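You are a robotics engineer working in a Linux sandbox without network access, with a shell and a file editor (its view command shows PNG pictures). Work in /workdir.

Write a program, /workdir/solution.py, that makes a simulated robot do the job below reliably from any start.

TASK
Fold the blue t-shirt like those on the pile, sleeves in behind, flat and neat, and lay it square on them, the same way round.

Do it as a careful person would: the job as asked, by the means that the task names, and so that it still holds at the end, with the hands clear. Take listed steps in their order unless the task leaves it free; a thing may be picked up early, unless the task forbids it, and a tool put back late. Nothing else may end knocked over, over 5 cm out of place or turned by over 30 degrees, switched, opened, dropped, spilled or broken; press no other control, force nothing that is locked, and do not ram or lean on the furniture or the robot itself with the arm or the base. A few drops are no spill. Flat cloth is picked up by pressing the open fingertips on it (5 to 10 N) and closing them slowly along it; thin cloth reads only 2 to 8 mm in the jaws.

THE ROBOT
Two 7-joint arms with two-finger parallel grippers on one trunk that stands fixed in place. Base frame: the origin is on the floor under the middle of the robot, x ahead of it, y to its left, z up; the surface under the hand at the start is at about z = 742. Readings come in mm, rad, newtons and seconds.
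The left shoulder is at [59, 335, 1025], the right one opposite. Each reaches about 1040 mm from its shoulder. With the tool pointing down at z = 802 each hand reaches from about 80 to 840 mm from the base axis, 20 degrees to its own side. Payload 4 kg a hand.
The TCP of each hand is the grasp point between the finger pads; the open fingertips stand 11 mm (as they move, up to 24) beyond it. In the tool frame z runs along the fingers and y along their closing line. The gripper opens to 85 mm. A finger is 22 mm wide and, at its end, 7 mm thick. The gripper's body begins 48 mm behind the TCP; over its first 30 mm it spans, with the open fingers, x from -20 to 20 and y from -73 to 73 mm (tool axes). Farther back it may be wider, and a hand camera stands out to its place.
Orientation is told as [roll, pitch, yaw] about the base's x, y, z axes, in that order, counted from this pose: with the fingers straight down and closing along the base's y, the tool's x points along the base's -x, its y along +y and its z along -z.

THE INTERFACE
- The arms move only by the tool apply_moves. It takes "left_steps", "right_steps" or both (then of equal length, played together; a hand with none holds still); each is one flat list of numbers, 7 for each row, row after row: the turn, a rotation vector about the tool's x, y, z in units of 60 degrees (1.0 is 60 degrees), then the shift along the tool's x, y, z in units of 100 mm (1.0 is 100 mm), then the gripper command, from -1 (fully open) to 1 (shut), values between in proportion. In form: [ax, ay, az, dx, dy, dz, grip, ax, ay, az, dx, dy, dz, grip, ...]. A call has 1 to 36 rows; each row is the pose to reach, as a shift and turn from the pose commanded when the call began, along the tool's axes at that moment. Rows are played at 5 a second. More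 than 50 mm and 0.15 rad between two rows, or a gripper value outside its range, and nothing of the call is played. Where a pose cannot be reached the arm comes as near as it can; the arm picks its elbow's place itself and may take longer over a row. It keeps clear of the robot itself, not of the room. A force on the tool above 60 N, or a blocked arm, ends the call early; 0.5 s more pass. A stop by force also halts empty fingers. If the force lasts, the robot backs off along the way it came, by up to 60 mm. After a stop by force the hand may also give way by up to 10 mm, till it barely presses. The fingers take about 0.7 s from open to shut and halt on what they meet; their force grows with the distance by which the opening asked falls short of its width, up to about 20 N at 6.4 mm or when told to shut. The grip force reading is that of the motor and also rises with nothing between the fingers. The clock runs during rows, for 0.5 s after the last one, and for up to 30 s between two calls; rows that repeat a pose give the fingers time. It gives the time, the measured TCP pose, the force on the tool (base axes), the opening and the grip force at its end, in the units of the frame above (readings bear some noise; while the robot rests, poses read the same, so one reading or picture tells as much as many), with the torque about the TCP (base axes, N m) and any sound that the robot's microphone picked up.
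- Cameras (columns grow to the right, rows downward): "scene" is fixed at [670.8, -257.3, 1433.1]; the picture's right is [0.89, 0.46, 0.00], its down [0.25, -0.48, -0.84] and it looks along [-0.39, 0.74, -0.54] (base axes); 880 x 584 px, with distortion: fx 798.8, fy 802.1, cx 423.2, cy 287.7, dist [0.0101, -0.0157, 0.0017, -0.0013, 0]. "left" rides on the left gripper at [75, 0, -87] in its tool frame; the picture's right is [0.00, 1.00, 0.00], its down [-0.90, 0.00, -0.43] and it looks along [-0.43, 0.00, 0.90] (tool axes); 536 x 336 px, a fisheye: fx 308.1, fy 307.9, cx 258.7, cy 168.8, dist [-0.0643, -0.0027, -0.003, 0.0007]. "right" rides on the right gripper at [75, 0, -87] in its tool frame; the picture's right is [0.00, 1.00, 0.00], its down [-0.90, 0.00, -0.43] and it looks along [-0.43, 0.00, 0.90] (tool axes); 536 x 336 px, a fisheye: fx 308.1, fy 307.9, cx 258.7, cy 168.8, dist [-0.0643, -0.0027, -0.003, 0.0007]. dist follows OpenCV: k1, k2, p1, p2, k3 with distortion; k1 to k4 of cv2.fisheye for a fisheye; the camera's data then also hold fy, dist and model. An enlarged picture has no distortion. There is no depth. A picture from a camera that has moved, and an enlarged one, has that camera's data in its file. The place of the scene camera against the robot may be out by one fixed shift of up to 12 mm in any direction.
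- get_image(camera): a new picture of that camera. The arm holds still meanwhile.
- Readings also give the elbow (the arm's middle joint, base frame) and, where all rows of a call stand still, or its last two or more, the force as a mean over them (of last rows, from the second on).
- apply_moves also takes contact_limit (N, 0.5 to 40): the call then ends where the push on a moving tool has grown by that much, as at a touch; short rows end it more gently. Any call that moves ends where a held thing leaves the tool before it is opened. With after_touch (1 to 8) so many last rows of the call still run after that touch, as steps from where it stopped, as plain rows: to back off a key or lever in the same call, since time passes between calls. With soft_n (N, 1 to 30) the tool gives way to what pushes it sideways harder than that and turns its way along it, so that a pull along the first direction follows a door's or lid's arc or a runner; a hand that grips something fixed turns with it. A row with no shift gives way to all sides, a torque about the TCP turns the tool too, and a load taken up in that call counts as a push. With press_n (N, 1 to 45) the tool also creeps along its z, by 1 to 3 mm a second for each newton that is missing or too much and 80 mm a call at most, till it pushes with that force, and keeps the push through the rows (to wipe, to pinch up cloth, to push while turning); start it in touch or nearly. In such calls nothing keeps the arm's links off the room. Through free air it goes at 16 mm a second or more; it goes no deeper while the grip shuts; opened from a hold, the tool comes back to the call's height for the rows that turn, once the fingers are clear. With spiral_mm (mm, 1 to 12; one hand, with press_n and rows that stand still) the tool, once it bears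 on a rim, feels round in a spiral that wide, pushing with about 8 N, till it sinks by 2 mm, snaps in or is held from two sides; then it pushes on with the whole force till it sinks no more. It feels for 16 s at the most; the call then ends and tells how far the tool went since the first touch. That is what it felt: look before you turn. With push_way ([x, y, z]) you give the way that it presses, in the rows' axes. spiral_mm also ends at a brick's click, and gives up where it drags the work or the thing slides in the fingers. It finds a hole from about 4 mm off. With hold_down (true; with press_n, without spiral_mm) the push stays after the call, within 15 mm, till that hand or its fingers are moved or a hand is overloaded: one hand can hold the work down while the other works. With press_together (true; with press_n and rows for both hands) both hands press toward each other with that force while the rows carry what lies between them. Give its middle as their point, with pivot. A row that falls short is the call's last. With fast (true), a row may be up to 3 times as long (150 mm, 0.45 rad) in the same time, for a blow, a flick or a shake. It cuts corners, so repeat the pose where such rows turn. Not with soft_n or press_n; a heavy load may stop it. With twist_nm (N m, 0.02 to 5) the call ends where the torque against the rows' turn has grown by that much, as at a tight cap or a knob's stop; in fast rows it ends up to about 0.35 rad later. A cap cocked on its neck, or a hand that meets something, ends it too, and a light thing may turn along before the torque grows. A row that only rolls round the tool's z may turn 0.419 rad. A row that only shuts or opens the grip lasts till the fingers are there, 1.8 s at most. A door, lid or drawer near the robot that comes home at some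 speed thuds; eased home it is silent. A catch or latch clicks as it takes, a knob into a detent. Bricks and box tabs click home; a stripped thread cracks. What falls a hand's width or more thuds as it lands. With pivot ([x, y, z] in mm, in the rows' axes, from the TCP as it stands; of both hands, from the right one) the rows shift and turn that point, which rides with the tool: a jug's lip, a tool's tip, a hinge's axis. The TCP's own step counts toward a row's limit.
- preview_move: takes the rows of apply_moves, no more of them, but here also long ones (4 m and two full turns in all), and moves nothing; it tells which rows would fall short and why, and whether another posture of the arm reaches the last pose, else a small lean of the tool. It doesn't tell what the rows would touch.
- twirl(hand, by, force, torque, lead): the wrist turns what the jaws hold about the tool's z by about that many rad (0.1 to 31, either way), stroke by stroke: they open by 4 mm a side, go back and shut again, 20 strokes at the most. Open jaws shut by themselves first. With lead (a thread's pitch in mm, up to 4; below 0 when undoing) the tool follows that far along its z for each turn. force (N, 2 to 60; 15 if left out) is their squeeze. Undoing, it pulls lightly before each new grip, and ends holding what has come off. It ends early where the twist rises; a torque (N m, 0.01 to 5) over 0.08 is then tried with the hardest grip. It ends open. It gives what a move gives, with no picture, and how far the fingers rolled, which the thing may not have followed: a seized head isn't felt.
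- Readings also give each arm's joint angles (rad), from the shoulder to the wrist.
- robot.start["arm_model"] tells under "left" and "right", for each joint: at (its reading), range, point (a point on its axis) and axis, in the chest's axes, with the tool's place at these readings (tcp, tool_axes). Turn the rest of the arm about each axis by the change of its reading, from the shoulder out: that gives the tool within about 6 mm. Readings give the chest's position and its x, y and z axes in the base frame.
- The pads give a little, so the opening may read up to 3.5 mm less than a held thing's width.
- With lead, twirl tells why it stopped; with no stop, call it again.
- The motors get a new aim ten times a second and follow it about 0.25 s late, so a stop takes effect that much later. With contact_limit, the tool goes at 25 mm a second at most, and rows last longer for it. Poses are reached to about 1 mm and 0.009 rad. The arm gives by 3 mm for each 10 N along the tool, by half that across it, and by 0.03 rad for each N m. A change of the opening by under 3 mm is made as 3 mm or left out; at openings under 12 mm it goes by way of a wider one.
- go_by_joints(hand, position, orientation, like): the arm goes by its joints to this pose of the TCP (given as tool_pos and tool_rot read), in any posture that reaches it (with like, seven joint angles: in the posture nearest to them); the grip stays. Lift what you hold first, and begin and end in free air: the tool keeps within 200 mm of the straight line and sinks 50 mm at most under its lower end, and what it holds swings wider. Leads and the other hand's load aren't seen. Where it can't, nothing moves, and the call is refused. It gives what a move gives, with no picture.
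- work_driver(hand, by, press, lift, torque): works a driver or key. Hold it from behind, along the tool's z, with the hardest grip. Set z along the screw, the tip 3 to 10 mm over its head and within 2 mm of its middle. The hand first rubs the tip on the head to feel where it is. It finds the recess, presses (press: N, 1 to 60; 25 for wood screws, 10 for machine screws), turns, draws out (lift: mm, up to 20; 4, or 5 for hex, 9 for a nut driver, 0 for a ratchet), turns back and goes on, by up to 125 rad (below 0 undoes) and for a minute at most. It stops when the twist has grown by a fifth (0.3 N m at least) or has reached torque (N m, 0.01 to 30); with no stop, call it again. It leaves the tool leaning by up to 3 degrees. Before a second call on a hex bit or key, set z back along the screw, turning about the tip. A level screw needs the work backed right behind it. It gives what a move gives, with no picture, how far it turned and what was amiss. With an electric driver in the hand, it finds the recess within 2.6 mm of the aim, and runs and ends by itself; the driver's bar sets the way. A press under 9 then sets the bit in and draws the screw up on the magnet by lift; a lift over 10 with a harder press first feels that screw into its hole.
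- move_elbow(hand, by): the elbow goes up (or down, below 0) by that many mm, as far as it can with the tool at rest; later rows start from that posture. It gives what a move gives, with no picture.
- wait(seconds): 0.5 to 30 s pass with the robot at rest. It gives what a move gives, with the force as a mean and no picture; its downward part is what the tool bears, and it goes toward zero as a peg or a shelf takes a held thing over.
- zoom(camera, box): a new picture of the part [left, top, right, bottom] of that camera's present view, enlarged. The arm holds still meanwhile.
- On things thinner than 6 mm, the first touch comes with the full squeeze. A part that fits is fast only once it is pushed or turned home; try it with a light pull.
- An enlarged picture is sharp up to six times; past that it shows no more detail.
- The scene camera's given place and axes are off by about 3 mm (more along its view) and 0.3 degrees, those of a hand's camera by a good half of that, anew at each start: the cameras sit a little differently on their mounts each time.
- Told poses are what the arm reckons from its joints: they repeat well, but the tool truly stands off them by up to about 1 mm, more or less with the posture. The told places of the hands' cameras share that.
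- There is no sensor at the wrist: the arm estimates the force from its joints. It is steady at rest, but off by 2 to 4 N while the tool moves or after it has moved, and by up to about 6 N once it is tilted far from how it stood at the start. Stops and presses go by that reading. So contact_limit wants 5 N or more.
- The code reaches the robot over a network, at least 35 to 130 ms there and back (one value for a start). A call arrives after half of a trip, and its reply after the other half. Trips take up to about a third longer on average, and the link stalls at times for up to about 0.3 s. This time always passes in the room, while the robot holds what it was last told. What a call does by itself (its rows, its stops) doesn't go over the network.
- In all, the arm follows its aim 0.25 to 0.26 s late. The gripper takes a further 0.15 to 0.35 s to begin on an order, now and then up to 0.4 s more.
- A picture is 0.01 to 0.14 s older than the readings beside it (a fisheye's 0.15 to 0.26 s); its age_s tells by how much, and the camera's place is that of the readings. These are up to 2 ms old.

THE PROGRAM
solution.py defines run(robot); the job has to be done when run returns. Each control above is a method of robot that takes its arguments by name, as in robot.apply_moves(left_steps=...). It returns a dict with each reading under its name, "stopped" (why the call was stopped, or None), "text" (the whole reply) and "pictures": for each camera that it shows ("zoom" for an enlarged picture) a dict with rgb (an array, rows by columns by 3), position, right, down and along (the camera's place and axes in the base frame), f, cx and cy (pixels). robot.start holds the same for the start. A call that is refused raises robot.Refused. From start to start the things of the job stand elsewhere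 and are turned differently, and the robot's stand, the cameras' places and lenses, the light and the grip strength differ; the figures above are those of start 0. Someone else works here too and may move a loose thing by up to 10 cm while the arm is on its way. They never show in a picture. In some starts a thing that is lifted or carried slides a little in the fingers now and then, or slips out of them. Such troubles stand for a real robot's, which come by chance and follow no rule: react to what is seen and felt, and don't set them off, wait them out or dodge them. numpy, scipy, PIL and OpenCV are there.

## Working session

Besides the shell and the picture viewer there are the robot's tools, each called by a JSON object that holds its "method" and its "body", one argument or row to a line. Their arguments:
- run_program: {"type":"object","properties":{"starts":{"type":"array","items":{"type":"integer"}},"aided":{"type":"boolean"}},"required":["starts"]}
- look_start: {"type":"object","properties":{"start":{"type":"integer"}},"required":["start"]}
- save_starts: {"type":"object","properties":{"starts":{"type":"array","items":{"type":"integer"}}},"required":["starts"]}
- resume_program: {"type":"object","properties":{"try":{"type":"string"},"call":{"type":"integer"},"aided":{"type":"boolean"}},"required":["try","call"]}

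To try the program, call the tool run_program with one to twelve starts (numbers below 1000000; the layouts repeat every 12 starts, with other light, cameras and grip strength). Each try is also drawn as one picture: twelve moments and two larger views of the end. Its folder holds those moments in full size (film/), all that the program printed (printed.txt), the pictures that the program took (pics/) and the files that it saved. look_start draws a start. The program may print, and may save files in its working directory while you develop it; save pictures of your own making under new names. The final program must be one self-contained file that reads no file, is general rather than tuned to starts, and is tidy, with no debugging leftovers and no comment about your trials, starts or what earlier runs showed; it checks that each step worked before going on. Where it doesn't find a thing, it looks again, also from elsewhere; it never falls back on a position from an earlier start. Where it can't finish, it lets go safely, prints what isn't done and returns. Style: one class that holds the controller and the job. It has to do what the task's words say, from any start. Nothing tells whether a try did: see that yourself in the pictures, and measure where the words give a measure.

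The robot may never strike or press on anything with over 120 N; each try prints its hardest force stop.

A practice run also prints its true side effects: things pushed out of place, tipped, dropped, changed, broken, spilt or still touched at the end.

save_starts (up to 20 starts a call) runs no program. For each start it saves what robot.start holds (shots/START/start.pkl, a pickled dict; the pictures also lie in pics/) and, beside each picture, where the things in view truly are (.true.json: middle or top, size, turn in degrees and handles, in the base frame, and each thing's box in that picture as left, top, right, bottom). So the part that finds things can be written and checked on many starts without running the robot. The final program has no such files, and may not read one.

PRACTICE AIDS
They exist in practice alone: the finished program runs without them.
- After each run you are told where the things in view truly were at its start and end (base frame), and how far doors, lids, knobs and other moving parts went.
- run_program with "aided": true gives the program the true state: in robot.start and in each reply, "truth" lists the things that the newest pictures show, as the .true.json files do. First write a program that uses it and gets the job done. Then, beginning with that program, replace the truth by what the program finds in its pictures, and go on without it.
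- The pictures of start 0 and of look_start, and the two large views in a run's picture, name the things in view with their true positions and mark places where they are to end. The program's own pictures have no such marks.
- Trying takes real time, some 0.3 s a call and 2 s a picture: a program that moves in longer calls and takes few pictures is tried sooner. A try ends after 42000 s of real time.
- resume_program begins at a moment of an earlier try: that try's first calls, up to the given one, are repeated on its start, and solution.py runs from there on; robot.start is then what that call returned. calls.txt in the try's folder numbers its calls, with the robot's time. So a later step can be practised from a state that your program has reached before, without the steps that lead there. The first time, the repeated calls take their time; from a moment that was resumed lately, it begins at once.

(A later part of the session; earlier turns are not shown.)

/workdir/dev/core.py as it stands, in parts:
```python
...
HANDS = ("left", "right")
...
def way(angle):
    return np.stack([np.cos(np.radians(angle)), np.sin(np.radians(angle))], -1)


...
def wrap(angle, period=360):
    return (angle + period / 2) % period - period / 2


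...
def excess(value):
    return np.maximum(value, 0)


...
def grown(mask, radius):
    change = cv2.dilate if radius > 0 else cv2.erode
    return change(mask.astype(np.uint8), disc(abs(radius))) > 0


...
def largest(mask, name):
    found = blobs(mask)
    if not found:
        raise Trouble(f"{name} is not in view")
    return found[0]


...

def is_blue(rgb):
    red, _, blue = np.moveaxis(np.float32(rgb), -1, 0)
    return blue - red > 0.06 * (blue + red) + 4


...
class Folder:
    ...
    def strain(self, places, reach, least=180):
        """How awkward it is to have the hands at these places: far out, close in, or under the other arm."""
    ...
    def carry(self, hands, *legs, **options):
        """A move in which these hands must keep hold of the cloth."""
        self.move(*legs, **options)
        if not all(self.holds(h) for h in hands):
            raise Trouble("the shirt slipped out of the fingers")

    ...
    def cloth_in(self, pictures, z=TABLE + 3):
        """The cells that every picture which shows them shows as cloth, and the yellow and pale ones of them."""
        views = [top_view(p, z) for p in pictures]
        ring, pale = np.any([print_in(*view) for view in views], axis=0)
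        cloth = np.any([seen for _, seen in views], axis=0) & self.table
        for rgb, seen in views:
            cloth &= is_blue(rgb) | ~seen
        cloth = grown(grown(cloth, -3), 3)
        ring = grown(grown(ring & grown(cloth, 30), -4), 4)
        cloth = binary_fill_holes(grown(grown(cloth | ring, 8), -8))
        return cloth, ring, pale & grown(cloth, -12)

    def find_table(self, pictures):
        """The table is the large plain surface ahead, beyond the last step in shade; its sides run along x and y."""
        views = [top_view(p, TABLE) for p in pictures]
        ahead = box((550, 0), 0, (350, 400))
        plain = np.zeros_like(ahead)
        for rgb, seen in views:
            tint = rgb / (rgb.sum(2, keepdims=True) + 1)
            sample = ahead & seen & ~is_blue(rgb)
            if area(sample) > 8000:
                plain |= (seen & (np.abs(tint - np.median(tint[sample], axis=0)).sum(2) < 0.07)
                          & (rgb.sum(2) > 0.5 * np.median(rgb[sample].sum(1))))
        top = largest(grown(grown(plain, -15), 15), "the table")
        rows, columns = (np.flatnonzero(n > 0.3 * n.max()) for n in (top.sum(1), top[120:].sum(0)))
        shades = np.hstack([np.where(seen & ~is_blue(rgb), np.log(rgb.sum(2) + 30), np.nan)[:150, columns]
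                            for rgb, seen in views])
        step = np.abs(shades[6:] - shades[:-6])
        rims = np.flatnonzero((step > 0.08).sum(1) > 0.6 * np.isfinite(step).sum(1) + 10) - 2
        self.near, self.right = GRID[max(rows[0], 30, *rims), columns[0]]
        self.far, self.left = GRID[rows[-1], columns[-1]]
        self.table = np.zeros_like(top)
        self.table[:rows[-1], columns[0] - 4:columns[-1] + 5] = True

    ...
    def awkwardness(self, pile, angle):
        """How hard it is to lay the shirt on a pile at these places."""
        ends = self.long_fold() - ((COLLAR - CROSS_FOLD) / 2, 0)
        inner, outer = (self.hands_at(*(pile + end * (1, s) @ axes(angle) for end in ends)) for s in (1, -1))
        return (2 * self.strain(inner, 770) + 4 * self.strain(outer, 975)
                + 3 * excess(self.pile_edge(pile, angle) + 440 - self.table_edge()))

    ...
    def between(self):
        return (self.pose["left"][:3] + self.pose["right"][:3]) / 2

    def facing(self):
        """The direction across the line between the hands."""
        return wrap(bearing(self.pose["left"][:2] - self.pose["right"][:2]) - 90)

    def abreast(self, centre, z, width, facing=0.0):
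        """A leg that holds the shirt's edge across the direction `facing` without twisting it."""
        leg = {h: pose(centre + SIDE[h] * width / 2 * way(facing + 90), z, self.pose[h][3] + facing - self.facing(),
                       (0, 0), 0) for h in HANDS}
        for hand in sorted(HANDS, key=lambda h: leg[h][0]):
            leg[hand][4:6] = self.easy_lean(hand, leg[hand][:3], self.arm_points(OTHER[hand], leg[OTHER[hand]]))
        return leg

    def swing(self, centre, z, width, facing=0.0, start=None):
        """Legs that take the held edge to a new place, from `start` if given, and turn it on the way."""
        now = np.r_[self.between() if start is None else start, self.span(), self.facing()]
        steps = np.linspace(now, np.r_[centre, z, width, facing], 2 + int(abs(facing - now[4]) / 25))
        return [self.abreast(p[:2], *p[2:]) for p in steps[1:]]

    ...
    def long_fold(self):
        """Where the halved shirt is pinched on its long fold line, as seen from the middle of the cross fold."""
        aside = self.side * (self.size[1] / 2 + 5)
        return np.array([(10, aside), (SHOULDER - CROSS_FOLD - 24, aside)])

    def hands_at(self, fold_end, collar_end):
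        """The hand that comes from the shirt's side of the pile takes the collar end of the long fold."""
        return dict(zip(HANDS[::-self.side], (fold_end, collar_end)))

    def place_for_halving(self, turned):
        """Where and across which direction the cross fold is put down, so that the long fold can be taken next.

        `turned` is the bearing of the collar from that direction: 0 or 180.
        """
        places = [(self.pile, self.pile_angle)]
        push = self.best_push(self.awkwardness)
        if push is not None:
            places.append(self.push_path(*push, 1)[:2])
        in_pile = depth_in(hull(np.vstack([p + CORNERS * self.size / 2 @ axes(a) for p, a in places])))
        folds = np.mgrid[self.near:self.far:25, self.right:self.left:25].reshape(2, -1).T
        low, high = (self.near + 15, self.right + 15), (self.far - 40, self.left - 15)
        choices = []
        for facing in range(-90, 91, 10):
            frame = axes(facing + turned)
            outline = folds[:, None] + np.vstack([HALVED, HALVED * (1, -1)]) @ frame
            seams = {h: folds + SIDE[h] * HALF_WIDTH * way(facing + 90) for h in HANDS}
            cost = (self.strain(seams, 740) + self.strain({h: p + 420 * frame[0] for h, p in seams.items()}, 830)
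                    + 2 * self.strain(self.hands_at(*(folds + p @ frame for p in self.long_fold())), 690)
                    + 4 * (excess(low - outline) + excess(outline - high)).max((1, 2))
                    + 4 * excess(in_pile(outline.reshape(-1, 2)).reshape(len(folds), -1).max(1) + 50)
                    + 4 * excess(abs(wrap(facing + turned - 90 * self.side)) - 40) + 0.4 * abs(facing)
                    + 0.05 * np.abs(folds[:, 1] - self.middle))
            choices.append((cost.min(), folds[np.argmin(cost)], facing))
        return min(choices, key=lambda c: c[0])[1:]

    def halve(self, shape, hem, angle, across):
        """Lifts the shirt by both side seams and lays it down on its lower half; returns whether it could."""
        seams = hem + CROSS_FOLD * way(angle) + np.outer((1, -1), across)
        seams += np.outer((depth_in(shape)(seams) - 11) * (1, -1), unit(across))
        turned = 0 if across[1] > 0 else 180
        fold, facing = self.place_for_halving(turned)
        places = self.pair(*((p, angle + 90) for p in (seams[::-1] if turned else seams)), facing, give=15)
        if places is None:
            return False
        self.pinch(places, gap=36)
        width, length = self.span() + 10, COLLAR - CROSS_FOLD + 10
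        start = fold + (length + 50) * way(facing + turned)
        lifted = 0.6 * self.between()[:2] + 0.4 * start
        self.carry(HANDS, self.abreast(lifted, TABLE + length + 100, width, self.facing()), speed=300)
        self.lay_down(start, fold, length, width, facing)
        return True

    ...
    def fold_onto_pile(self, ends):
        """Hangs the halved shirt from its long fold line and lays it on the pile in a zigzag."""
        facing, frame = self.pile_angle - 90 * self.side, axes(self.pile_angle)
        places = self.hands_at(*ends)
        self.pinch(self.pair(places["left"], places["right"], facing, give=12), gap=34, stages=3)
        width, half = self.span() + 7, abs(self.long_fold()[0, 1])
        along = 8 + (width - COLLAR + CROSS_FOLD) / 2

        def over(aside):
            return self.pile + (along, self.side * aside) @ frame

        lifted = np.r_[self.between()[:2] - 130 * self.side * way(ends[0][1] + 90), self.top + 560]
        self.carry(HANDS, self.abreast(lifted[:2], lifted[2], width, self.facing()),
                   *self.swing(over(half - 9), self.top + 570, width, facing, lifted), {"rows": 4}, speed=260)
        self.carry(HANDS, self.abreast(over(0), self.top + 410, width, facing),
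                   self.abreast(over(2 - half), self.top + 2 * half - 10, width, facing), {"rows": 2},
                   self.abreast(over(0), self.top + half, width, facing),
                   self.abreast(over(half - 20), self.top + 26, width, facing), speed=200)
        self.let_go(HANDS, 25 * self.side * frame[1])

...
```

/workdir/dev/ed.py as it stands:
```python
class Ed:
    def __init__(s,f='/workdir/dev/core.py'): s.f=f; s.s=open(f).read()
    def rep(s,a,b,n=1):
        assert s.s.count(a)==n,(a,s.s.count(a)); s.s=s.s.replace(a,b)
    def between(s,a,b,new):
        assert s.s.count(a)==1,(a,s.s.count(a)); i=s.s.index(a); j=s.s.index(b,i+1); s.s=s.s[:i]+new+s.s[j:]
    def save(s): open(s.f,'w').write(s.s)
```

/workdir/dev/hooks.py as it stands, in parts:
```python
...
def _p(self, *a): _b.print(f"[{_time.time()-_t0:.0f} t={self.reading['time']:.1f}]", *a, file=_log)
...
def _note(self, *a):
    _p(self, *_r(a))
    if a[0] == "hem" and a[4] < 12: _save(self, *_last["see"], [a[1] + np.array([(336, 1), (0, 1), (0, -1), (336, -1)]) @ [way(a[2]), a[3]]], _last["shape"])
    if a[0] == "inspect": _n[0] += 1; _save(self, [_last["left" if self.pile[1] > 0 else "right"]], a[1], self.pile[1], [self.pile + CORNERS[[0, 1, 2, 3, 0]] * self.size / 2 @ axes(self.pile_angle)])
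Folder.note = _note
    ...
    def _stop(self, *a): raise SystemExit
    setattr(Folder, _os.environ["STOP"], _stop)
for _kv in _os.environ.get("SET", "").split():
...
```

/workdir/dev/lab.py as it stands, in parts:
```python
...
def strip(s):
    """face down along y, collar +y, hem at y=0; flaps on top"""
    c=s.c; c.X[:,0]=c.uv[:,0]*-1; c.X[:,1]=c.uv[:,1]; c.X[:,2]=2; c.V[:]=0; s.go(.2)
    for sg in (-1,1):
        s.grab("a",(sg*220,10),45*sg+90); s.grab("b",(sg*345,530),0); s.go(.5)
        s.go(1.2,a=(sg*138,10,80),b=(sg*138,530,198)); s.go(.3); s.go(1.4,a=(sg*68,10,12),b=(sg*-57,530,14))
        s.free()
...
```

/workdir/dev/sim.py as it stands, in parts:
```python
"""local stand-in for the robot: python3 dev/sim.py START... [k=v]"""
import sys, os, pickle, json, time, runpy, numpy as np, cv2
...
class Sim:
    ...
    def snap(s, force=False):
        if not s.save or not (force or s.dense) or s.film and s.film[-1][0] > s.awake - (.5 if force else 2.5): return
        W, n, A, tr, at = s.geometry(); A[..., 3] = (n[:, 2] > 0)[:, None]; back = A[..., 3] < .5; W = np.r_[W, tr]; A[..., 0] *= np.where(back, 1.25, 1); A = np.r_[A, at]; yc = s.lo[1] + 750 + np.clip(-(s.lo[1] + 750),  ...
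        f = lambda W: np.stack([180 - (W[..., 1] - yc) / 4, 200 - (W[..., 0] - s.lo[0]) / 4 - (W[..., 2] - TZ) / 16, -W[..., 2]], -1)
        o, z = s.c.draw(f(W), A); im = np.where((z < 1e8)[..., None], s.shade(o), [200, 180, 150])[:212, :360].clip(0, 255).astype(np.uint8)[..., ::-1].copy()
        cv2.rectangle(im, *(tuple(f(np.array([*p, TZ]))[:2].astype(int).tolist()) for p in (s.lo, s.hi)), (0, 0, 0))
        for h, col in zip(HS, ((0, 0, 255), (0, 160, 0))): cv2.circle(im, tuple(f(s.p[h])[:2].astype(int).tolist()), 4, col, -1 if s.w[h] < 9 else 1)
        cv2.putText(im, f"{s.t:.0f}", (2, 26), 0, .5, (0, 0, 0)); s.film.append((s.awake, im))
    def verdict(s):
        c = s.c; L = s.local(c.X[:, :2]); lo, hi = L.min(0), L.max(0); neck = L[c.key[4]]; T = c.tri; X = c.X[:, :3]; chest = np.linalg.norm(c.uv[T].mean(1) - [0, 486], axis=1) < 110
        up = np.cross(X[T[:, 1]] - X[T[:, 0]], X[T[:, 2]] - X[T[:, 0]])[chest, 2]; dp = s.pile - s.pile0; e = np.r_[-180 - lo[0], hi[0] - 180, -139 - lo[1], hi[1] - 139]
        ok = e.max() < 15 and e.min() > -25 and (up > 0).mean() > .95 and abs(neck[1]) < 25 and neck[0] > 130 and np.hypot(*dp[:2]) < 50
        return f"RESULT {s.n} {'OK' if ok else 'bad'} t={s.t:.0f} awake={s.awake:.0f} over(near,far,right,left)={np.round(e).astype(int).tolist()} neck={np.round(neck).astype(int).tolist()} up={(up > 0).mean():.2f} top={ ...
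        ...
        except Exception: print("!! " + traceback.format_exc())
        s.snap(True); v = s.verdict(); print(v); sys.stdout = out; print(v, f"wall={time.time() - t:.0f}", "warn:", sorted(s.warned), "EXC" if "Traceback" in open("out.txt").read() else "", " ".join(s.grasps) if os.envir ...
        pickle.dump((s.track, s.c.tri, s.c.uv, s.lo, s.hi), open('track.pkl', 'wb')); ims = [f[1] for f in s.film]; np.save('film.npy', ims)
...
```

```bash
cd /workdir && python3 - <<'E'
import sys; sys.path.insert(0,'dev')
from ed import Ed
e=Ed('dev/core.py')
e.between('''        for rgb, seen in views:
            tint = rgb''','''        top = largest(grown(grown(plain''','''        for own in (views[0::2], views[1::2]):
            sample = np.vstack([rgb[ahead & seen & ~is_blue(rgb)] for rgb, seen in own])
            for rgb, seen in own:
                plain |= (seen & (np.abs(tint(rgb) - np.median(tint(sample), axis=0)).sum(2) < 0.07)
                          & (rgb.sum(2) > 0.5 * np.median(sample.sum(1))))
''')
e.rep('''def is_blue(rgb):''','''def tint(rgb):
    return rgb / (rgb.sum(-1, keepdims=True) + 1)


def is_blue(rgb):''')
e.rep('''        return (2 * self.strain(inner, 770) + 4''','''        return (2 * self.strain(inner, 770, 255) + 4''')
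e.between('''            cost = (self.strain(seams, 740)''','''            choices.append((cost.min()''','''            landing = {h: p + 400 * frame[0] for h, p in seams.items()}
            cost = (self.strain(seams, 740) + 0.5 * self.strain(landing, 780) + 10 * self.strain(landing, 930, 0)
                    + 2 * self.strain(self.hands_at(*(folds + p @ frame for p in self.long_fold())), 690)
                    + 4 * (excess(low - outline) + excess(outline - high)).max((1, 2))
                    + 4 * excess(in_pile(outline.reshape(-1, 2)).reshape(len(folds), -1).max(1) + 50)
                    + 0.5 * abs(wrap(facing + turned - 90 * self.side)) + 0.4 * abs(facing)
                    + 0.05 * np.abs(folds[:, 1] - self.middle))
''')
e.rep("start = fold + (length + 50) * way","start = fold + (length + 31) * way")
e.between('''        lifted = np.r_[self.between()''','''        self.carry(HANDS, self.abreast(over(0), self.top + 410''','''        lifted = np.r_[self.between()[:2] - 130 * self.side * way(ends[0][1] + 90), self.top + 490]
        lifted[0] += excess(470 - lifted[0])
        self.carry(HANDS, self.abreast(lifted[:2], lifted[2], width, self.facing()),
                   *self.swing(over(half), lifted[2], width, facing, lifted), {"rows": 3}, speed=260)
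''')
e.rep('''        self.carry(HANDS, self.abreast(over(0), self.top + 410''','''        self.carry(HANDS, self.abreast(over(70), self.top + 480, width, facing),
                   self.abreast(over(0), self.top + 410''')
e.save()
e=Ed('dev/hooks.py')
e.rep('''    setattr(Folder, _os.environ["STOP"], _stop)''','''    for _k in _os.environ["STOP"].split(): setattr(Folder, _k, _stop)''')
e.rep('''    if a[0] == "inspect": _n''','''    if a[0] == "inspect" and hasattr(self.robot, "verdict"): _p(self, self.robot.verdict())
    if a[0] == "inspect": _n''')
e.save()
e=Ed('dev/sim.py')
e.rep('''s.snap(True); v = s.verdict(); print(v)''','''s.snap(True); v = s.verdict(); print(v); T = [l.split("] ", 1)[1].strip() for l in open("log.txt") if "TROUBLE" in l or "RESULT" in l]; v += "".join("\\n     " + t[:130] for t in T[:1] + [t for t in T[1:] if "RESULT" in t])''')
e.save()
E
time STOP="shake_out recover take_off_pile" ./loc "0 1 2 3 4 5 6 7 8 9 10 11" flat=1 limit=200
```

```text
RESULT 0 bad t=43 awake=10 over(near,far,right,left)=[-91, 74, 54, 275] neck=[231, 97] up=1.00 top=56 pile=155/24 maxF=64 KB=7000
     TROUBLE in lay_down force wall=10 warn: ['FORCE STOP']  
RESULT 1 OK t=112 awake=28 over(near,far,right,left)=[12, -10, -7, 1] neck=[148, 3] up=1.00 top=79 pile=8/3 maxF=16 KB=4000
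     RESULT 1 bad t=96 awake=23 over(near,far,right,left)=[1, -15, -20, 1] neck=[147, -15] up=1.00 top=79 pile=397/9 maxF=16 KB=4000 wall=22 warn: []  
RESULT 2 OK t=71 awake=24 over(near,far,right,left)=[3, -15, -25, 13] neck=[149, -17] up=0.99 top=81 pile=6/1 maxF=16 KB=7000
     RESULT 2 OK t=71 awake=24 over(near,far,right,left)=[3, -15, -25, 13] neck=[149, -17] up=0.99 top=81 pile=6/1 maxF=16 KB=7000 wall=15 warn: []  
RESULT 3 bad t=41 awake=10 over(near,far,right,left)=[133, 11, -14, 290] neck=[91, 239] up=1.00 top=58 pile=269/24 maxF=64 KB=7000
     TROUBLE in lay_down force wall=6 warn: ['FORCE STOP']  
RESULT 4 bad t=62 awake=10 over(near,far,right,left)=[142, 32, -311, 602] neck=[90, 345] up=1.00 top=19 pile=314/30 maxF=6 KB=7000
     TROUBLE in pinch the cloth is out of reach wall=9 warn: []  
RESULT 5 bad t=42 awake=10 over(near,far,right,left)=[103, 62, -17, 290] neck=[124, 258] up=1.00 top=65 pile=278/24 maxF=64 KB=7000
     TROUBLE in lay_down force wall=7 warn: ['FORCE STOP']  
RESULT 6 bad t=48 awake=10 over(near,far,right,left)=[32, -18, 94, 209] neck=[136, 79] up=1.00 top=51 pile=0/0 maxF=7 KB=4000 wall=11 warn: []  
RESULT 7 bad t=109 awake=27 over(near,far,right,left)=[19, -3, -8, 19] neck=[147, -39] up=0.99 top=70 pile=8/-3 maxF=15 KB=7000
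     RESULT 7 bad t=95 awake=24 over(near,far,right,left)=[6, -9, -24, 12] neck=[155, -15] up=0.99 top=71 pile=227/-14 maxF=15 KB=7000 wall=21 warn: []  
RESULT 8 OK t=77 awake=23 over(near,far,right,left)=[0, -15, 4, -3] neck=[148, -17] up=1.00 top=73 pile=0/0 maxF=15 KB=7000
     RESULT 8 OK t=77 awake=23 over(near,far,right,left)=[0, -15, 4, -3] neck=[148, -17] up=1.00 top=73 pile=0/0 maxF=15 KB=7000 wall=18 warn: []  
RESULT 10 bad t=38 awake=10 over(near,far,right,left)=[91, 6, 4, 340] neck=[116, 231] up=1.00 top=52 pile=0/0 maxF=64 KB=7000
     TROUBLE in lay_down force wall=11 warn: ['FORCE STOP']  
RESULT 9 bad t=143 awake=21 over(near,far,right,left)=[57, 158, -543, 696] neck=[126, 766] up=1.00 top=33 pile=72/-0 maxF=11 KB=4000 wall=23 warn: []  
RESULT 11 bad t=42 awake=9 over(near,far,right,left)=[-16, 99, -31, 333] neck=[217, 213] up=1.00 top=56 pile=279/24 maxF=64 KB=2000
     TROUBLE in lay_down force wall=10 warn: ['FORCE STOP']  
real	1m27.742s
user	2m43.894s
sys	0m3.633s
```

```bash
cd /workdir && for n in 0 3 4 5 6 9 10 11; do echo "== $n"; grep -v " mv " sim/$n/log.txt | cut -c1-170 | sed -n '5,22p'; done; cat sim/10/out.txt | tail -5
```

```text
== 0
[3 t=22.0] pile [569, -119] 30.7 [350, 273] 775.0
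[3 t=22.0] plan 222.5 975.0 -300.0 1202.5 522.5 None
[3 t=23.7] > take_up_posture left
[3 t=28.3] see 1 area 244 ring True [[759, 480], -5.5]
[3 t=28.3] halved 4.4 -476.8 1.5 0.2 29.1 [-475.7, 21.4]
[3 t=28.3] hem [285, 526] -5.5 [21, 230] 4.6
[3 t=28.3] > halve mask [285, 526] -5.5 [21, 230]
[4 t=28.3] plan 222.5 975.0 -300.0 1202.5 522.5 [[422, -75], 30]
[4 t=28.3] > pinch {'l': [620, 716, 742, 85, 0, 0], 'r': [579, 273, 746, 85, 2, 20]} gap=36
[5 t=38.0] > lay_down [769, 125] [422, -75] 369.0 454.3 30
[7 t=42.7] TROUBLE in lay_down force
[7 t=42.7] TROUBLE in halve force
== 3
[3 t=22.0] pile [588, -122] 3.8 [351, 273] 782.0
[3 t=22.0] plan 222.5 975.0 -250.0 1255.0 461.1 None
[3 t=23.4] > take_up_posture left
[3 t=27.8] see 1 area 244 ring True [[759, 482], -5.0]
[3 t=27.8] halved 3.7 -473.2 4.4 0.4 26.6 [-472.6, 20.5]
[3 t=27.8] hem [287, 524] -5.2 [18, 229] 4.0
[3 t=27.8] > halve mask [287, 524] -5.2 [18, 229]
[3 t=27.8] plan 222.5 975.0 -250.0 1255.0 461.1 [[398, -75], 40]
[3 t=27.8] > pinch {'l': [620, 716, 742, 85, 0, 0], 'r': [585, 274, 746, 85, 2, 20]} gap=36
[4 t=36.6] > lay_down [704, 182] [398, -75] 369.0 454.3 40
[6 t=41.0] TROUBLE in lay_down force
[6 t=41.0] TROUBLE in halve force
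== 4
[3 t=22.9] pile [623, -514] -20.2 [349, 273] 779.0
[3 t=22.9] plan 265.0 1015.0 -855.0 657.5 109.3 None
[3 t=25.0] see 1 area 247 ring True [[799, 83], -6.1]
[3 t=25.0] halved 1.7 -473.6 8.2 -0.5 29.6 [-471.5, 24.0]
[3 t=25.0] hem [329, 143] -7.3 [27, 226] 1.3
[4 t=25.0] > halve mask [329, 143] -7.3 [27, 226]
[4 t=25.0] plan 265.0 1015.0 -855.0 657.5 109.3 [[390, 320], -30]
[4 t=25.0] > pinch {'l': [669, 322, 742, 83, 0, 0], 'r': [617, -113, 742, 83, 0, 0]} gap=36
[5 t=33.7] > lay_down [736, 120] [390, 320] 369.0 447.6 -30
[7 t=42.7] see 2 area 170 ring True [[525, 242], -30.5]
[7 t=42.7] halved 1.9 -168.9 -0.7 0.7 183.7 [-170.4, 149.6]
[7 t=45.2] pile [623, -514] -19.8 [349, 273] 779.0
[8 t=45.2] > push_pile [90, 320, 30]
[8 t=58.5] pile [646, -201] 10.6 [349, 273] 779.0
[8 t=60.2] see 3 area 170 ring True [[525, 242], -30.6]
[8 t=60.2] halved 2.1 -169.1 0.4 1.1 183.8 [-170.1, 150.5]
[8 t=61.9] pile [646, -202] 10.5 [349, 273] 779.0
[8 t=61.9] > fold_onto_pile [[[456, 444], -29.5], [[705, 303], -29.5]]
== 5
[3 t=22.6] pile [620, -119] 23.0 [349, 271] 782.0
[3 t=22.6] plan 230.0 982.5 -252.5 1250.0 509.3 None
[3 t=24.1] > take_up_posture left
[3 t=28.8] see 1 area 246 ring True [[766, 504], 0.8]
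[3 t=28.8] halved 3.8 -477.3 -2.7 -0.0 26.7 [-476.6, 21.2]
[3 t=28.8] hem [289, 494] 1.2 [-3, 232] 4.7
[3 t=28.8] > halve mask [289, 494] 1.2 [-3, 232]
[3 t=28.8] plan 230.0 982.5 -252.5 1250.0 509.3 [[455, -128], 60]
[4 t=28.8] > pinch {'l': [602, 724, 742, -89, 0, 0], 'r': [608, 276, 747, -89, -1, 28]} gap=36
[5 t=37.6] > lay_down [655, 219] [455, -128] 369.0 458.0 60
[7 t=42.1] TROUBLE in lay_down force
[7 t=42.1] TROUBLE in halve force
== 6
[2 t=22.5] pile [555, -334] 1.5 [350, 272] 779.0
[2 t=22.5] plan 325.0 1057.5 -710.0 795.0 241.7 None
[3 t=24.4] see 1 area 252 ring True [[864, 233], -4.0]
[3 t=24.4] halved 1.4 -479.9 -12.7 0.9 26.1 [-480.0, 21.5]
[3 t=24.4] hem [384, 249] -2.4 [11, 229] 1.9
[3 t=24.4] > halve mask [384, 249] -2.4 [11, 229]
[3 t=24.4] plan 325.0 1057.5 -710.0 795.0 241.7 [[375, -310], 10]
[3 t=24.4] > pinch {'l': [710, 452, 742, 88, 0, 0], 'r': [690, 15, 743, 88, 0, 4]} gap=36
[4 t=33.4] > lay_down [769, -241] [375, -310] 369.0 447.2 10
[7 t=43.2] > take_up_posture left
[7 t=48.2] see 2 area 39 ring False None
[7 t=48.2] hem [506, -167] 92.2 [-227, -6] 20.0
== 9
[3 t=21.7] pile [551, -705] 0.0 [350, 273] 775.0
[3 t=21.7] plan 277.5 1025.0 -1155.0 342.5 -97.5 None
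[3 t=23.8] see 1 area 248 ring True [[811, -82], 3.9]
[3 t=23.8] halved 1.1 -473.7 -4.8 -0.2 27.3 [-474.4, 21.8]
[3 t=23.8] hem [338, -116] 3.6 [-16, 229] 1.2
[3 t=23.8] > halve mask [338, -116] 3.6 [-16, 229]
[3 t=23.8] plan 277.5 1025.0 -1155.0 342.5 -97.5 [[502, -180], 60]
[3 t=23.8] > pinch {'l': [638, 124, 742, -86, 0, 0], 'r': [669, -317, 742, -86, 0, 0]} gap=36
[5 t=33.4] > lay_down [702, 166] [502, -180] 369.0 451.6 60
[7 t=43.2] see 2 area 162 ring True [[578, -45], 60.7]
[7 t=43.2] halved 1.1 -159.4 1.2 0.6 186.2 [-161.3, 150.4]
[7 t=45.7] pile [551, -705] -0.0 [350, 273] 775.0
[7 t=45.7] > push_pile [90, 400, 6]
[9 t=59.5] pile [525, -307] 6.1 [350, 273] 775.0
[9 t=61.0] see 3 area 142 ring True [[577, -31], 65.3]
[10 t=61.0] halved 11.4 -147.1 5.1 4.5 188.9 [-153.9, 158.7]
[10 t=61.0] hem [711, 78] -128.9 [189, -142] 16.2
[10 t=61.0] > push_pile [270, 340, -6]
== 10
[3 t=22.6] pile [631, -268] -1.0 [349, 272] 779.0
[3 t=22.6] plan 330.0 1057.5 -705.0 802.5 305.7 None
[3 t=24.4] see 1 area 251 ring True [[864, 287], -4.0]
[3 t=24.4] halved 1.2 -476.3 -3.4 -0.0 29.7 [-475.1, 25.6]
[3 t=24.4] hem [389, 318] -3.6 [16, 230] 1.0
[4 t=24.4] > halve mask [389, 318] -3.6 [16, 230]
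[4 t=24.4] plan 330.0 1057.5 -705.0 802.5 305.7 [[430, -155], 20]
[4 t=24.4] > pinch {'l': [719, 514, 742, -94, 0, 0], 'r': [688, 73, 744, 86, 1, 12]} gap=36
[5 t=34.2] > lay_down [806, -18] [430, -155] 369.0 451.6 20
[7 t=38.3] TROUBLE in lay_down force
[7 t=38.3] TROUBLE in halve force
== 11
[3 t=22.0] pile [605, -121] 30.7 [350, 271] 778.0
[3 t=22.0] plan 232.5 982.5 -252.5 1252.5 519.9 None
[3 t=23.6] > take_up_posture left
[3 t=28.2] see 1 area 242 ring True [[768, 494], -1.6]
[3 t=28.2] halved 3.7 -475.8 1.2 0.0 26.2 [-475.4, 20.3]
[3 t=28.2] hem [293, 510] -2.2 [7, 230] 4.1
[3 t=28.2] > halve mask [293, 510] -2.2 [7, 230]
[3 t=28.2] plan 232.5 982.5 -252.5 1252.5 519.9 [[458, -78], 50]
[3 t=28.2] > pinch {'l': [615, 719, 742, -92, 0, 0], 'r': [602, 276, 746, 83, 3, 24]} gap=36
[5 t=37.2] > lay_down [715, 229] [458, -78] 369.0 453.2 50
[6 t=41.6] TROUBLE in lay_down force
[6 t=41.6] TROUBLE in halve force
31 grasp l:-220,313
31 grasp r:228,315
!! 38.3 FORCE STOP [array([371.,  64., 787.]), array([ 526., -361.,  807.])]
Setback: force
RESULT 10 bad t=38 awake=10 over(near,far,right,left)=[91, 6, 4, 340] neck=[116, 231] up=1.00 top=52 pile=0/0 maxF=64 KB=7000
```

```bash
cd /workdir && for n in 110 111 114 115 116 117; do echo "== $n"; grep -v " mv " runs/010_start$n/log.txt | grep -v "^.*pile \[" | awk '!/truth/ || p!=1 {print} {p=/truth/}' | sed 's/^\[[0-9]* //' | cut -c1-175 | grep -E "pinch|truth|see|trail|TROU" | head -24; done
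```

```text
== 110
t=19.3]   truth {'centre': [411, 185, 783], 'own_corners': [[290, 262, 744], [416, 203, 743], [308, 132, 745], [363, 279, 743]], 'neck': [544, 141, 751]}
t=27.7] see 1 area 39 ring False None
t=31.2]   truth {'centre': [411, 185, 783], 'own_corners': [[290, 262, 744], [416, 203, 743], [308, 132, 745], [363, 279, 743]], 'neck': [544, 141, 751]}
t=31.2] see 2 area 38 ring False None
t=31.2] > pinch {'l': [526, 152, 742, -35, 0, 0]}
t=38.6] > trail left
t=47.6]   truth {'centre': [486, 577, 772], 'own_corners': [[524, 285, 747], [495, 251, 747], [560, 553, 743], [394, 569, 747]], 'neck': [510, 788, 806]}
t=47.6] see 3 area 94 ring False None
t=49.6] > pinch {'l': [496, 264, 742, -73, 0, 0]}
t=59.4] > trail left
t=68.2]   truth {'centre': [508, 386, 759], 'own_corners': [[639, 379, 749], [525, 765, 885], [525, 286, 771], [452, 66, 743]], 'neck': [622, 153, 774]}
t=68.2] see 4 area 134 ring False None
t=68.2] > pinch {'r': [434, 77, 742, 70, 0, 0]}
t=97.0]   truth {'centre': [431, 234, 749], 'own_corners': [[584, 300, 751], [293, 622, 753], [718, 406, 746], [301, -153, 800]], 'neck': [603, 44, 744]}
t=97.0] see 5 area 194 ring False None
t=97.0] > pinch {'l': [699, 401, 742, 2, 0, 0]}
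t=125.3]   truth {'centre': [347, 325, 745], 'own_corners': [[693, 122, 744], [645, 569, 744], [163, 656, 720], [213, -46, 748]], 'neck': [302, 315, 748]}
t=125.3] see 6 area 251 ring False None
t=125.3] > pinch {'l': [677, 145, 742, -37, 0, 0], 'r': [213, -37, 742, 52, 0, 0]}
t=152.6]   truth {'centre': [430, 238, 746], 'own_corners': [[219, 534, 751], [576, 631, 747], [805, 136, 749], [233, -14, 758]], 'neck': [503, -45, 744]}
t=152.6] see 7 area 306 ring False None
t=152.6] > pinch {'l': [573, 623, 742, 62, 0, 0], 'r': [797, 156, 748, 16, 34, 10]}
t=180.8]   truth {'centre': [435, 222, 747], 'own_corners': [[625, 573, 744], [170, 547, 745], [173, -20, 747], [786, 153, 744]], 'neck': [490, -52, 744]}
t=180.8] see 8 area 299 ring True [[452, 117], -84.17]
== 111
t=16.4]   truth {'centre': [512, 587, 783], 'own_corners': [[383, 649, 744], [515, 606, 743], [416, 522, 745], [454, 675, 743]], 'neck': [650, 559, 751]}
t=26.0] see 1 area 44 ring False None
t=41.2]   truth {'centre': [512, 587, 783], 'own_corners': [[383, 649, 744], [515, 606, 743], [416, 522, 745], [454, 675, 743]], 'neck': [650, 559, 751]}
t=57.7] see 2 area 39 ring False None
t=57.7] > pinch {'l': [618, 559, 742, -31, 0, 0]}
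t=64.3] > trail left
t=73.2]   truth {'centre': [497, 747, 781], 'own_corners': [[511, 497, 744], [521, 431, 747], [516, 686, 756], [426, 751, 743]], 'neck': [538, 939, 797]}
t=73.2] see 3 area 83 ring False None
t=76.1] > pinch {'l': [517, 447, 742, -69, 0, 0]}
t=86.1] > trail left
t=94.5]   truth {'centre': [528, 497, 759], 'own_corners': [[655, 536, 744], [546, 893, 879], [532, 395, 772], [432, 186, 752]], 'neck': [661, 274, 773]}
t=94.5] see 4 area 140 ring False None
t=94.5] > pinch {'r': [408, 211, 742, 60, 0, 0]}
t=121.5]   truth {'centre': [477, 330, 751], 'own_corners': [[615, 398, 752], [334, 715, 756], [769, 500, 745], [348, -50, 798]], 'neck': [655, 140, 744]}
t=121.5] see 5 area 197 ring False None
t=121.5] > pinch {'l': [752, 494, 742, 2, 3, 0]}
t=150.8]   truth {'centre': [385, 479, 745], 'own_corners': [[695, 218, 744], [734, 700, 744], [246, 828, 765], [222, 143, 742]], 'neck': [353, 489, 748]}
t=150.8] see 6 area 247 ring False None
t=150.8] > pinch {'l': [685, 241, 742, -44, 0, 0], 'r': [230, 165, 743, 51, 4, 6]}
t=182.7]   truth {'centre': [478, 324, 748], 'own_corners': [[265, 639, 750], [643, 706, 744], [848, 222, 744], [248, 78, 757]], 'neck': [520, 64, 744]}
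t=182.7] see 7 area 292 ring False None
t=182.7] > pinch {'l': [225, 634, 742, -15, 0, 0], 'r': [239, 105, 742, 22, 0, 0]}
t=210.6]   truth {'centre': [489, 331, 747], 'own_corners': [[268, 637, 762], [650, 722, 744], [857, 240, 743], [227, 81, 766]], 'neck': [543, 65, 744]}
t=210.6] see 8 area 310 ring False None
== 114
t=21.6]   truth {'centre': [585, 144, 783], 'own_corners': [[444, 169, 744], [583, 163, 743], [510, 56, 745], [506, 213, 743]], 'neck': [726, 154, 751]}
t=30.6] see 1 area 39 ring False None
t=34.0]   truth {'centre': [585, 144, 783], 'own_corners': [[444, 169, 744], [583, 163, 743], [510, 56, 745], [506, 213, 743]], 'neck': [726, 154, 751]}
t=34.0] see 2 area 39 ring True None
t=34.0] > pinch {'l': [702, 124, 742, -21, 0, 0]}
t=41.7] > trail left
t=50.5]   truth {'centre': [543, 517, 778], 'own_corners': [[539, 227, 744], [583, 265, 744], [512, 468, 760], [594, 506, 743]], 'neck': [582, 655, 774]}
t=50.5] see 3 area 81 ring False None
t=53.5] > pinch {'l': [474, 239, 742, 71, 0, 0]}
t=63.9] > trail left
t=72.4]   truth {'centre': [585, 380, 766], 'own_corners': [[595, 614, 797], [652, 583, 744], [713, 159, 743], [644, 173, 769]], 'neck': [492, 129, 748]}
t=72.4] see 4 area 110 ring True None
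t=74.6] > pinch {'l': [544, 110, 742, -97, 0, 0]}
t=86.4] > trail left
t=94.9]   truth {'centre': [580, 390, 763], 'own_corners': [[593, 110, 744], [627, 32, 747], [517, 374, 743], [629, 444, 776]], 'neck': [565, 671, 826]}
t=94.9] see 5 area 113 ring False None
t=97.0] > pinch {'l': [632, 44, 742, -69, 0, 0]}
t=107.4] > trail left
t=115.4]   truth {'centre': [579, 293, 764], 'own_corners': [[563, 260, 788], [593, 673, 871], [614, 300, 743], [455, -8, 752]], 'neck': [575, 46, 767]}
t=115.4] see 6 area 118 ring False None
t=115.4] > pinch {'r': [479, 0, 742, 90, 0, 0]}
t=142.6]   truth {'centre': [551, 116, 751], 'own_corners': [[708, 186, 748], [432, 491, 751], [836, 271, 746], [433, -253, 800]], 'neck': [709, -82, 744]}
t=142.6] see 7 area 187 ring False None
t=142.6] > pinch {'l': [819, 263, 744, 5, 11, 1]}
== 115
t=20.6]   truth {'centre': [421, -10, 783], 'own_corners': [[287, 40, 744], [422, 9, 743], [332, -83, 745], [356, 72, 743]], 'neck': [561, -25, 751]}
t=31.2] see 1 area 38 ring False None
t=34.2]   truth {'centre': [421, -10, 783], 'own_corners': [[287, 40, 744], [422, 9, 743], [332, -83, 745], [356, 72, 743]], 'neck': [561, -25, 751]}
t=34.2] see 2 area 39 ring True None
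t=34.2] > pinch {'l': [320, 69, 742, -35, 0, 0]}
t=40.7] > trail left
t=50.1]   truth {'centre': [523, 345, 772], 'own_corners': [[499, 340, 744], [463, 57, 748], [515, 58, 743], [466, 591, 776]], 'neck': [559, 327, 744]}
t=50.1] see 3 area 104 ring False None
t=52.2] > pinch {'l': [499, 62, 742, -89, 0, 0]}
t=58.3] > trail left
t=67.3]   truth {'centre': [518, 338, 766], 'own_corners': [[539, 202, 770], [498, 579, 871], [523, 582, 861], [495, -33, 757]], 'neck': [501, 267, 763]}
t=67.3] see 4 area 103 ring False None
t=70.1] > pinch {'l': [511, -27, 742, -96, 0, 0]}
t=77.0] > trail left
t=85.8]   truth {'centre': [524, 254, 767], 'own_corners': [[465, 131, 803], [589, -32, 744], [518, -8, 744], [518, 583, 870]], 'neck': [406, 317, 744]}
t=85.8] see 5 area 118 ring False None
t=88.6] > pinch {'l': [580, -25, 742, -70, 0, 0]}
t=98.7] > trail left
t=107.4]   truth {'centre': [511, 247, 764], 'own_corners': [[613, 295, 744], [523, 565, 869], [459, 106, 759], [475, -53, 758]], 'neck': [461, 20, 744]}
t=107.4] see 6 area 99 ring False None
t=107.4] > pinch {'r': [464, -41, 742, 57, 0, 0]}
t=136.2]   truth {'centre': [430, 6, 749], 'own_corners': [[526, 108, 748], [194, 283, 758], [726, 192, 743], [301, -344, 802]], 'neck': [624, -171, 744]}
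t=136.2] see 7 area 203 ring False None
t=136.2] > pinch {'l': [709, 172, 742, -1, 0, 0]}
== 116
t=17.6]   truth {'centre': [454, 178, 783], 'own_corners': [[330, 250, 744], [458, 197, 743], [353, 121, 745], [403, 270, 743]], 'neck': [589, 139, 751]}
t=26.9] see 1 area 37 ring False None
t=30.1]   truth {'centre': [454, 178, 783], 'own_corners': [[330, 250, 744], [458, 197, 743], [353, 121, 745], [403, 270, 743]], 'neck': [589, 139, 751]}
t=30.1] see 2 area 34 ring False None
t=30.1] > pinch {'l': [532, 114, 742, -21, 0, 0]}
t=37.4] > trail left
t=46.1]   truth {'centre': [497, 520, 784], 'own_corners': [[470, 257, 744], [434, 286, 744], [544, 469, 763], [580, 455, 748]], 'neck': [604, 597, 759]}
t=46.1] see 3 area 86 ring False None
t=47.6] > pinch {'l': [483, 261, 742, 64, 0, 0]}
t=55.6] > trail left
t=64.7]   truth {'centre': [513, 391, 767], 'own_corners': [[519, 669, 870], [637, 374, 764], [473, 42, 753], [594, 370, 765]], 'neck': [514, 203, 744]}
t=64.7] see 4 area 105 ring False None
t=67.5] > pinch {'l': [476, 60, 742, -96, 0, 0]}
t=79.5] > trail left
t=88.4]   truth {'centre': [517, 337, 767], 'own_corners': [[547, 14, 744], [609, 250, 744], [521, 661, 887], [583, 69, 756]], 'neck': [501, 375, 783]}
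t=88.4] see 5 area 108 ring False None
t=88.4] > pinch {'r': [543, 24, 742, -47, 0, 0]}
t=114.1]   truth {'centre': [340, 112, 761], 'own_corners': [[310, -238, 806], [416, 2, 761], [296, 528, 756], [343, -122, 784]], 'neck': [322, 196, 744]}
t=114.1] see 6 area 60 ring False None
t=114.1] > pinch {'l': [439, -65, 742, -10, 0, 0]}
t=141.8]   truth {'centre': [448, 210, 754], 'own_corners': [[192, 0, 760], [447, -40, 744], [738, 286, 743], [487, 346, 770]], 'neck': [616, 244, 766]}
t=141.8] see 7 area 146 ring True None
t=141.8] > pinch {'l': [752, 295, 742, 8, 0, 0]}
t=149.5] > trail left
== 117
t=17.7]   truth {'centre': [598, -402, 783], 'own_corners': [[491, -308, 744], [606, -386, 743], [488, -439, 745], [566, -302, 743]], 'neck': [723, -467, 751]}
t=29.5] see 1 area 44 ring False None
t=32.5]   truth {'centre': [598, -402, 783], 'own_corners': [[491, -308, 744], [606, -386, 743], [488, -439, 745], [566, -302, 743]], 'neck': [723, -467, 751]}
t=32.5] see 2 area 44 ring False None
t=32.5] > pinch {'r': [700, -488, 742, -41, 0, 0]}
t=42.5] > trail right
t=51.9]   truth {'centre': [522, -371, 782], 'own_corners': [[575, -59, 762], [508, -161, 744], [598, -412, 743], [566, -256, 776]], 'neck': [578, -533, 862]}
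t=51.9] see 3 area 76 ring False None
t=54.8] > pinch {'r': [579, -69, 742, 66, 0, 0]}
t=65.1] > trail right
t=74.0]   truth {'centre': [567, -166, 765], 'own_corners': [[570, -530, 896], [435, -244, 744], [533, 173, 745], [561, -176, 743]], 'neck': [662, 32, 744]}
t=74.0] see 4 area 104 ring False None
t=74.0] > pinch {'l': [549, 162, 742, -91, 0, 0]}
t=100.8]   truth {'centre': [520, 5, 748], 'own_corners': [[389, -375, 825], [598, -67, 744], [369, 383, 730], [831, -134, 745]], 'neck': [698, 214, 744]}
t=100.8] see 5 area 213 ring False None
t=100.8] > pinch {'l': [823, -142, 748, -23, 33, -14]}
t=135.8]   truth {'centre': [562, 38, 746], 'own_corners': [[275, -273, 752], [659, -273, 743], [906, 111, 743], [286, 271, 756]], 'neck': [618, 330, 744]}
t=135.8] see 6 area 312 ring True [[593, 149], 82.34]
t=135.8] > pinch {'l': [473, 321, 742, 82, 0, 0], 'r': [369, -268, 742, 82, 0, 0]}
t=161.6]   truth {'centre': [555, 55, 749], 'own_corners': [[454, -307, 744], [703, -238, 747], [842, 209, 744], [518, 229, 758]], 'neck': [488, 348, 744]}
t=161.6] see 7 area 253 ring True [[504, 168], 93.26]
t=161.6] > pinch {'l': [634, 318, 742, -89, 0, 0], 'r': [643, -262, 742, 90, 0, 0]}
t=185.4]   truth {'centre': [492, 60, 754], 'own_corners': [[476, -300, 744], [584, -273, 744], [521, 254, 743], [540, 221, 743]], 'neck': [493, 353, 744]}
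t=195.5] TROUBLE in measure_pile the pile is not in view
```

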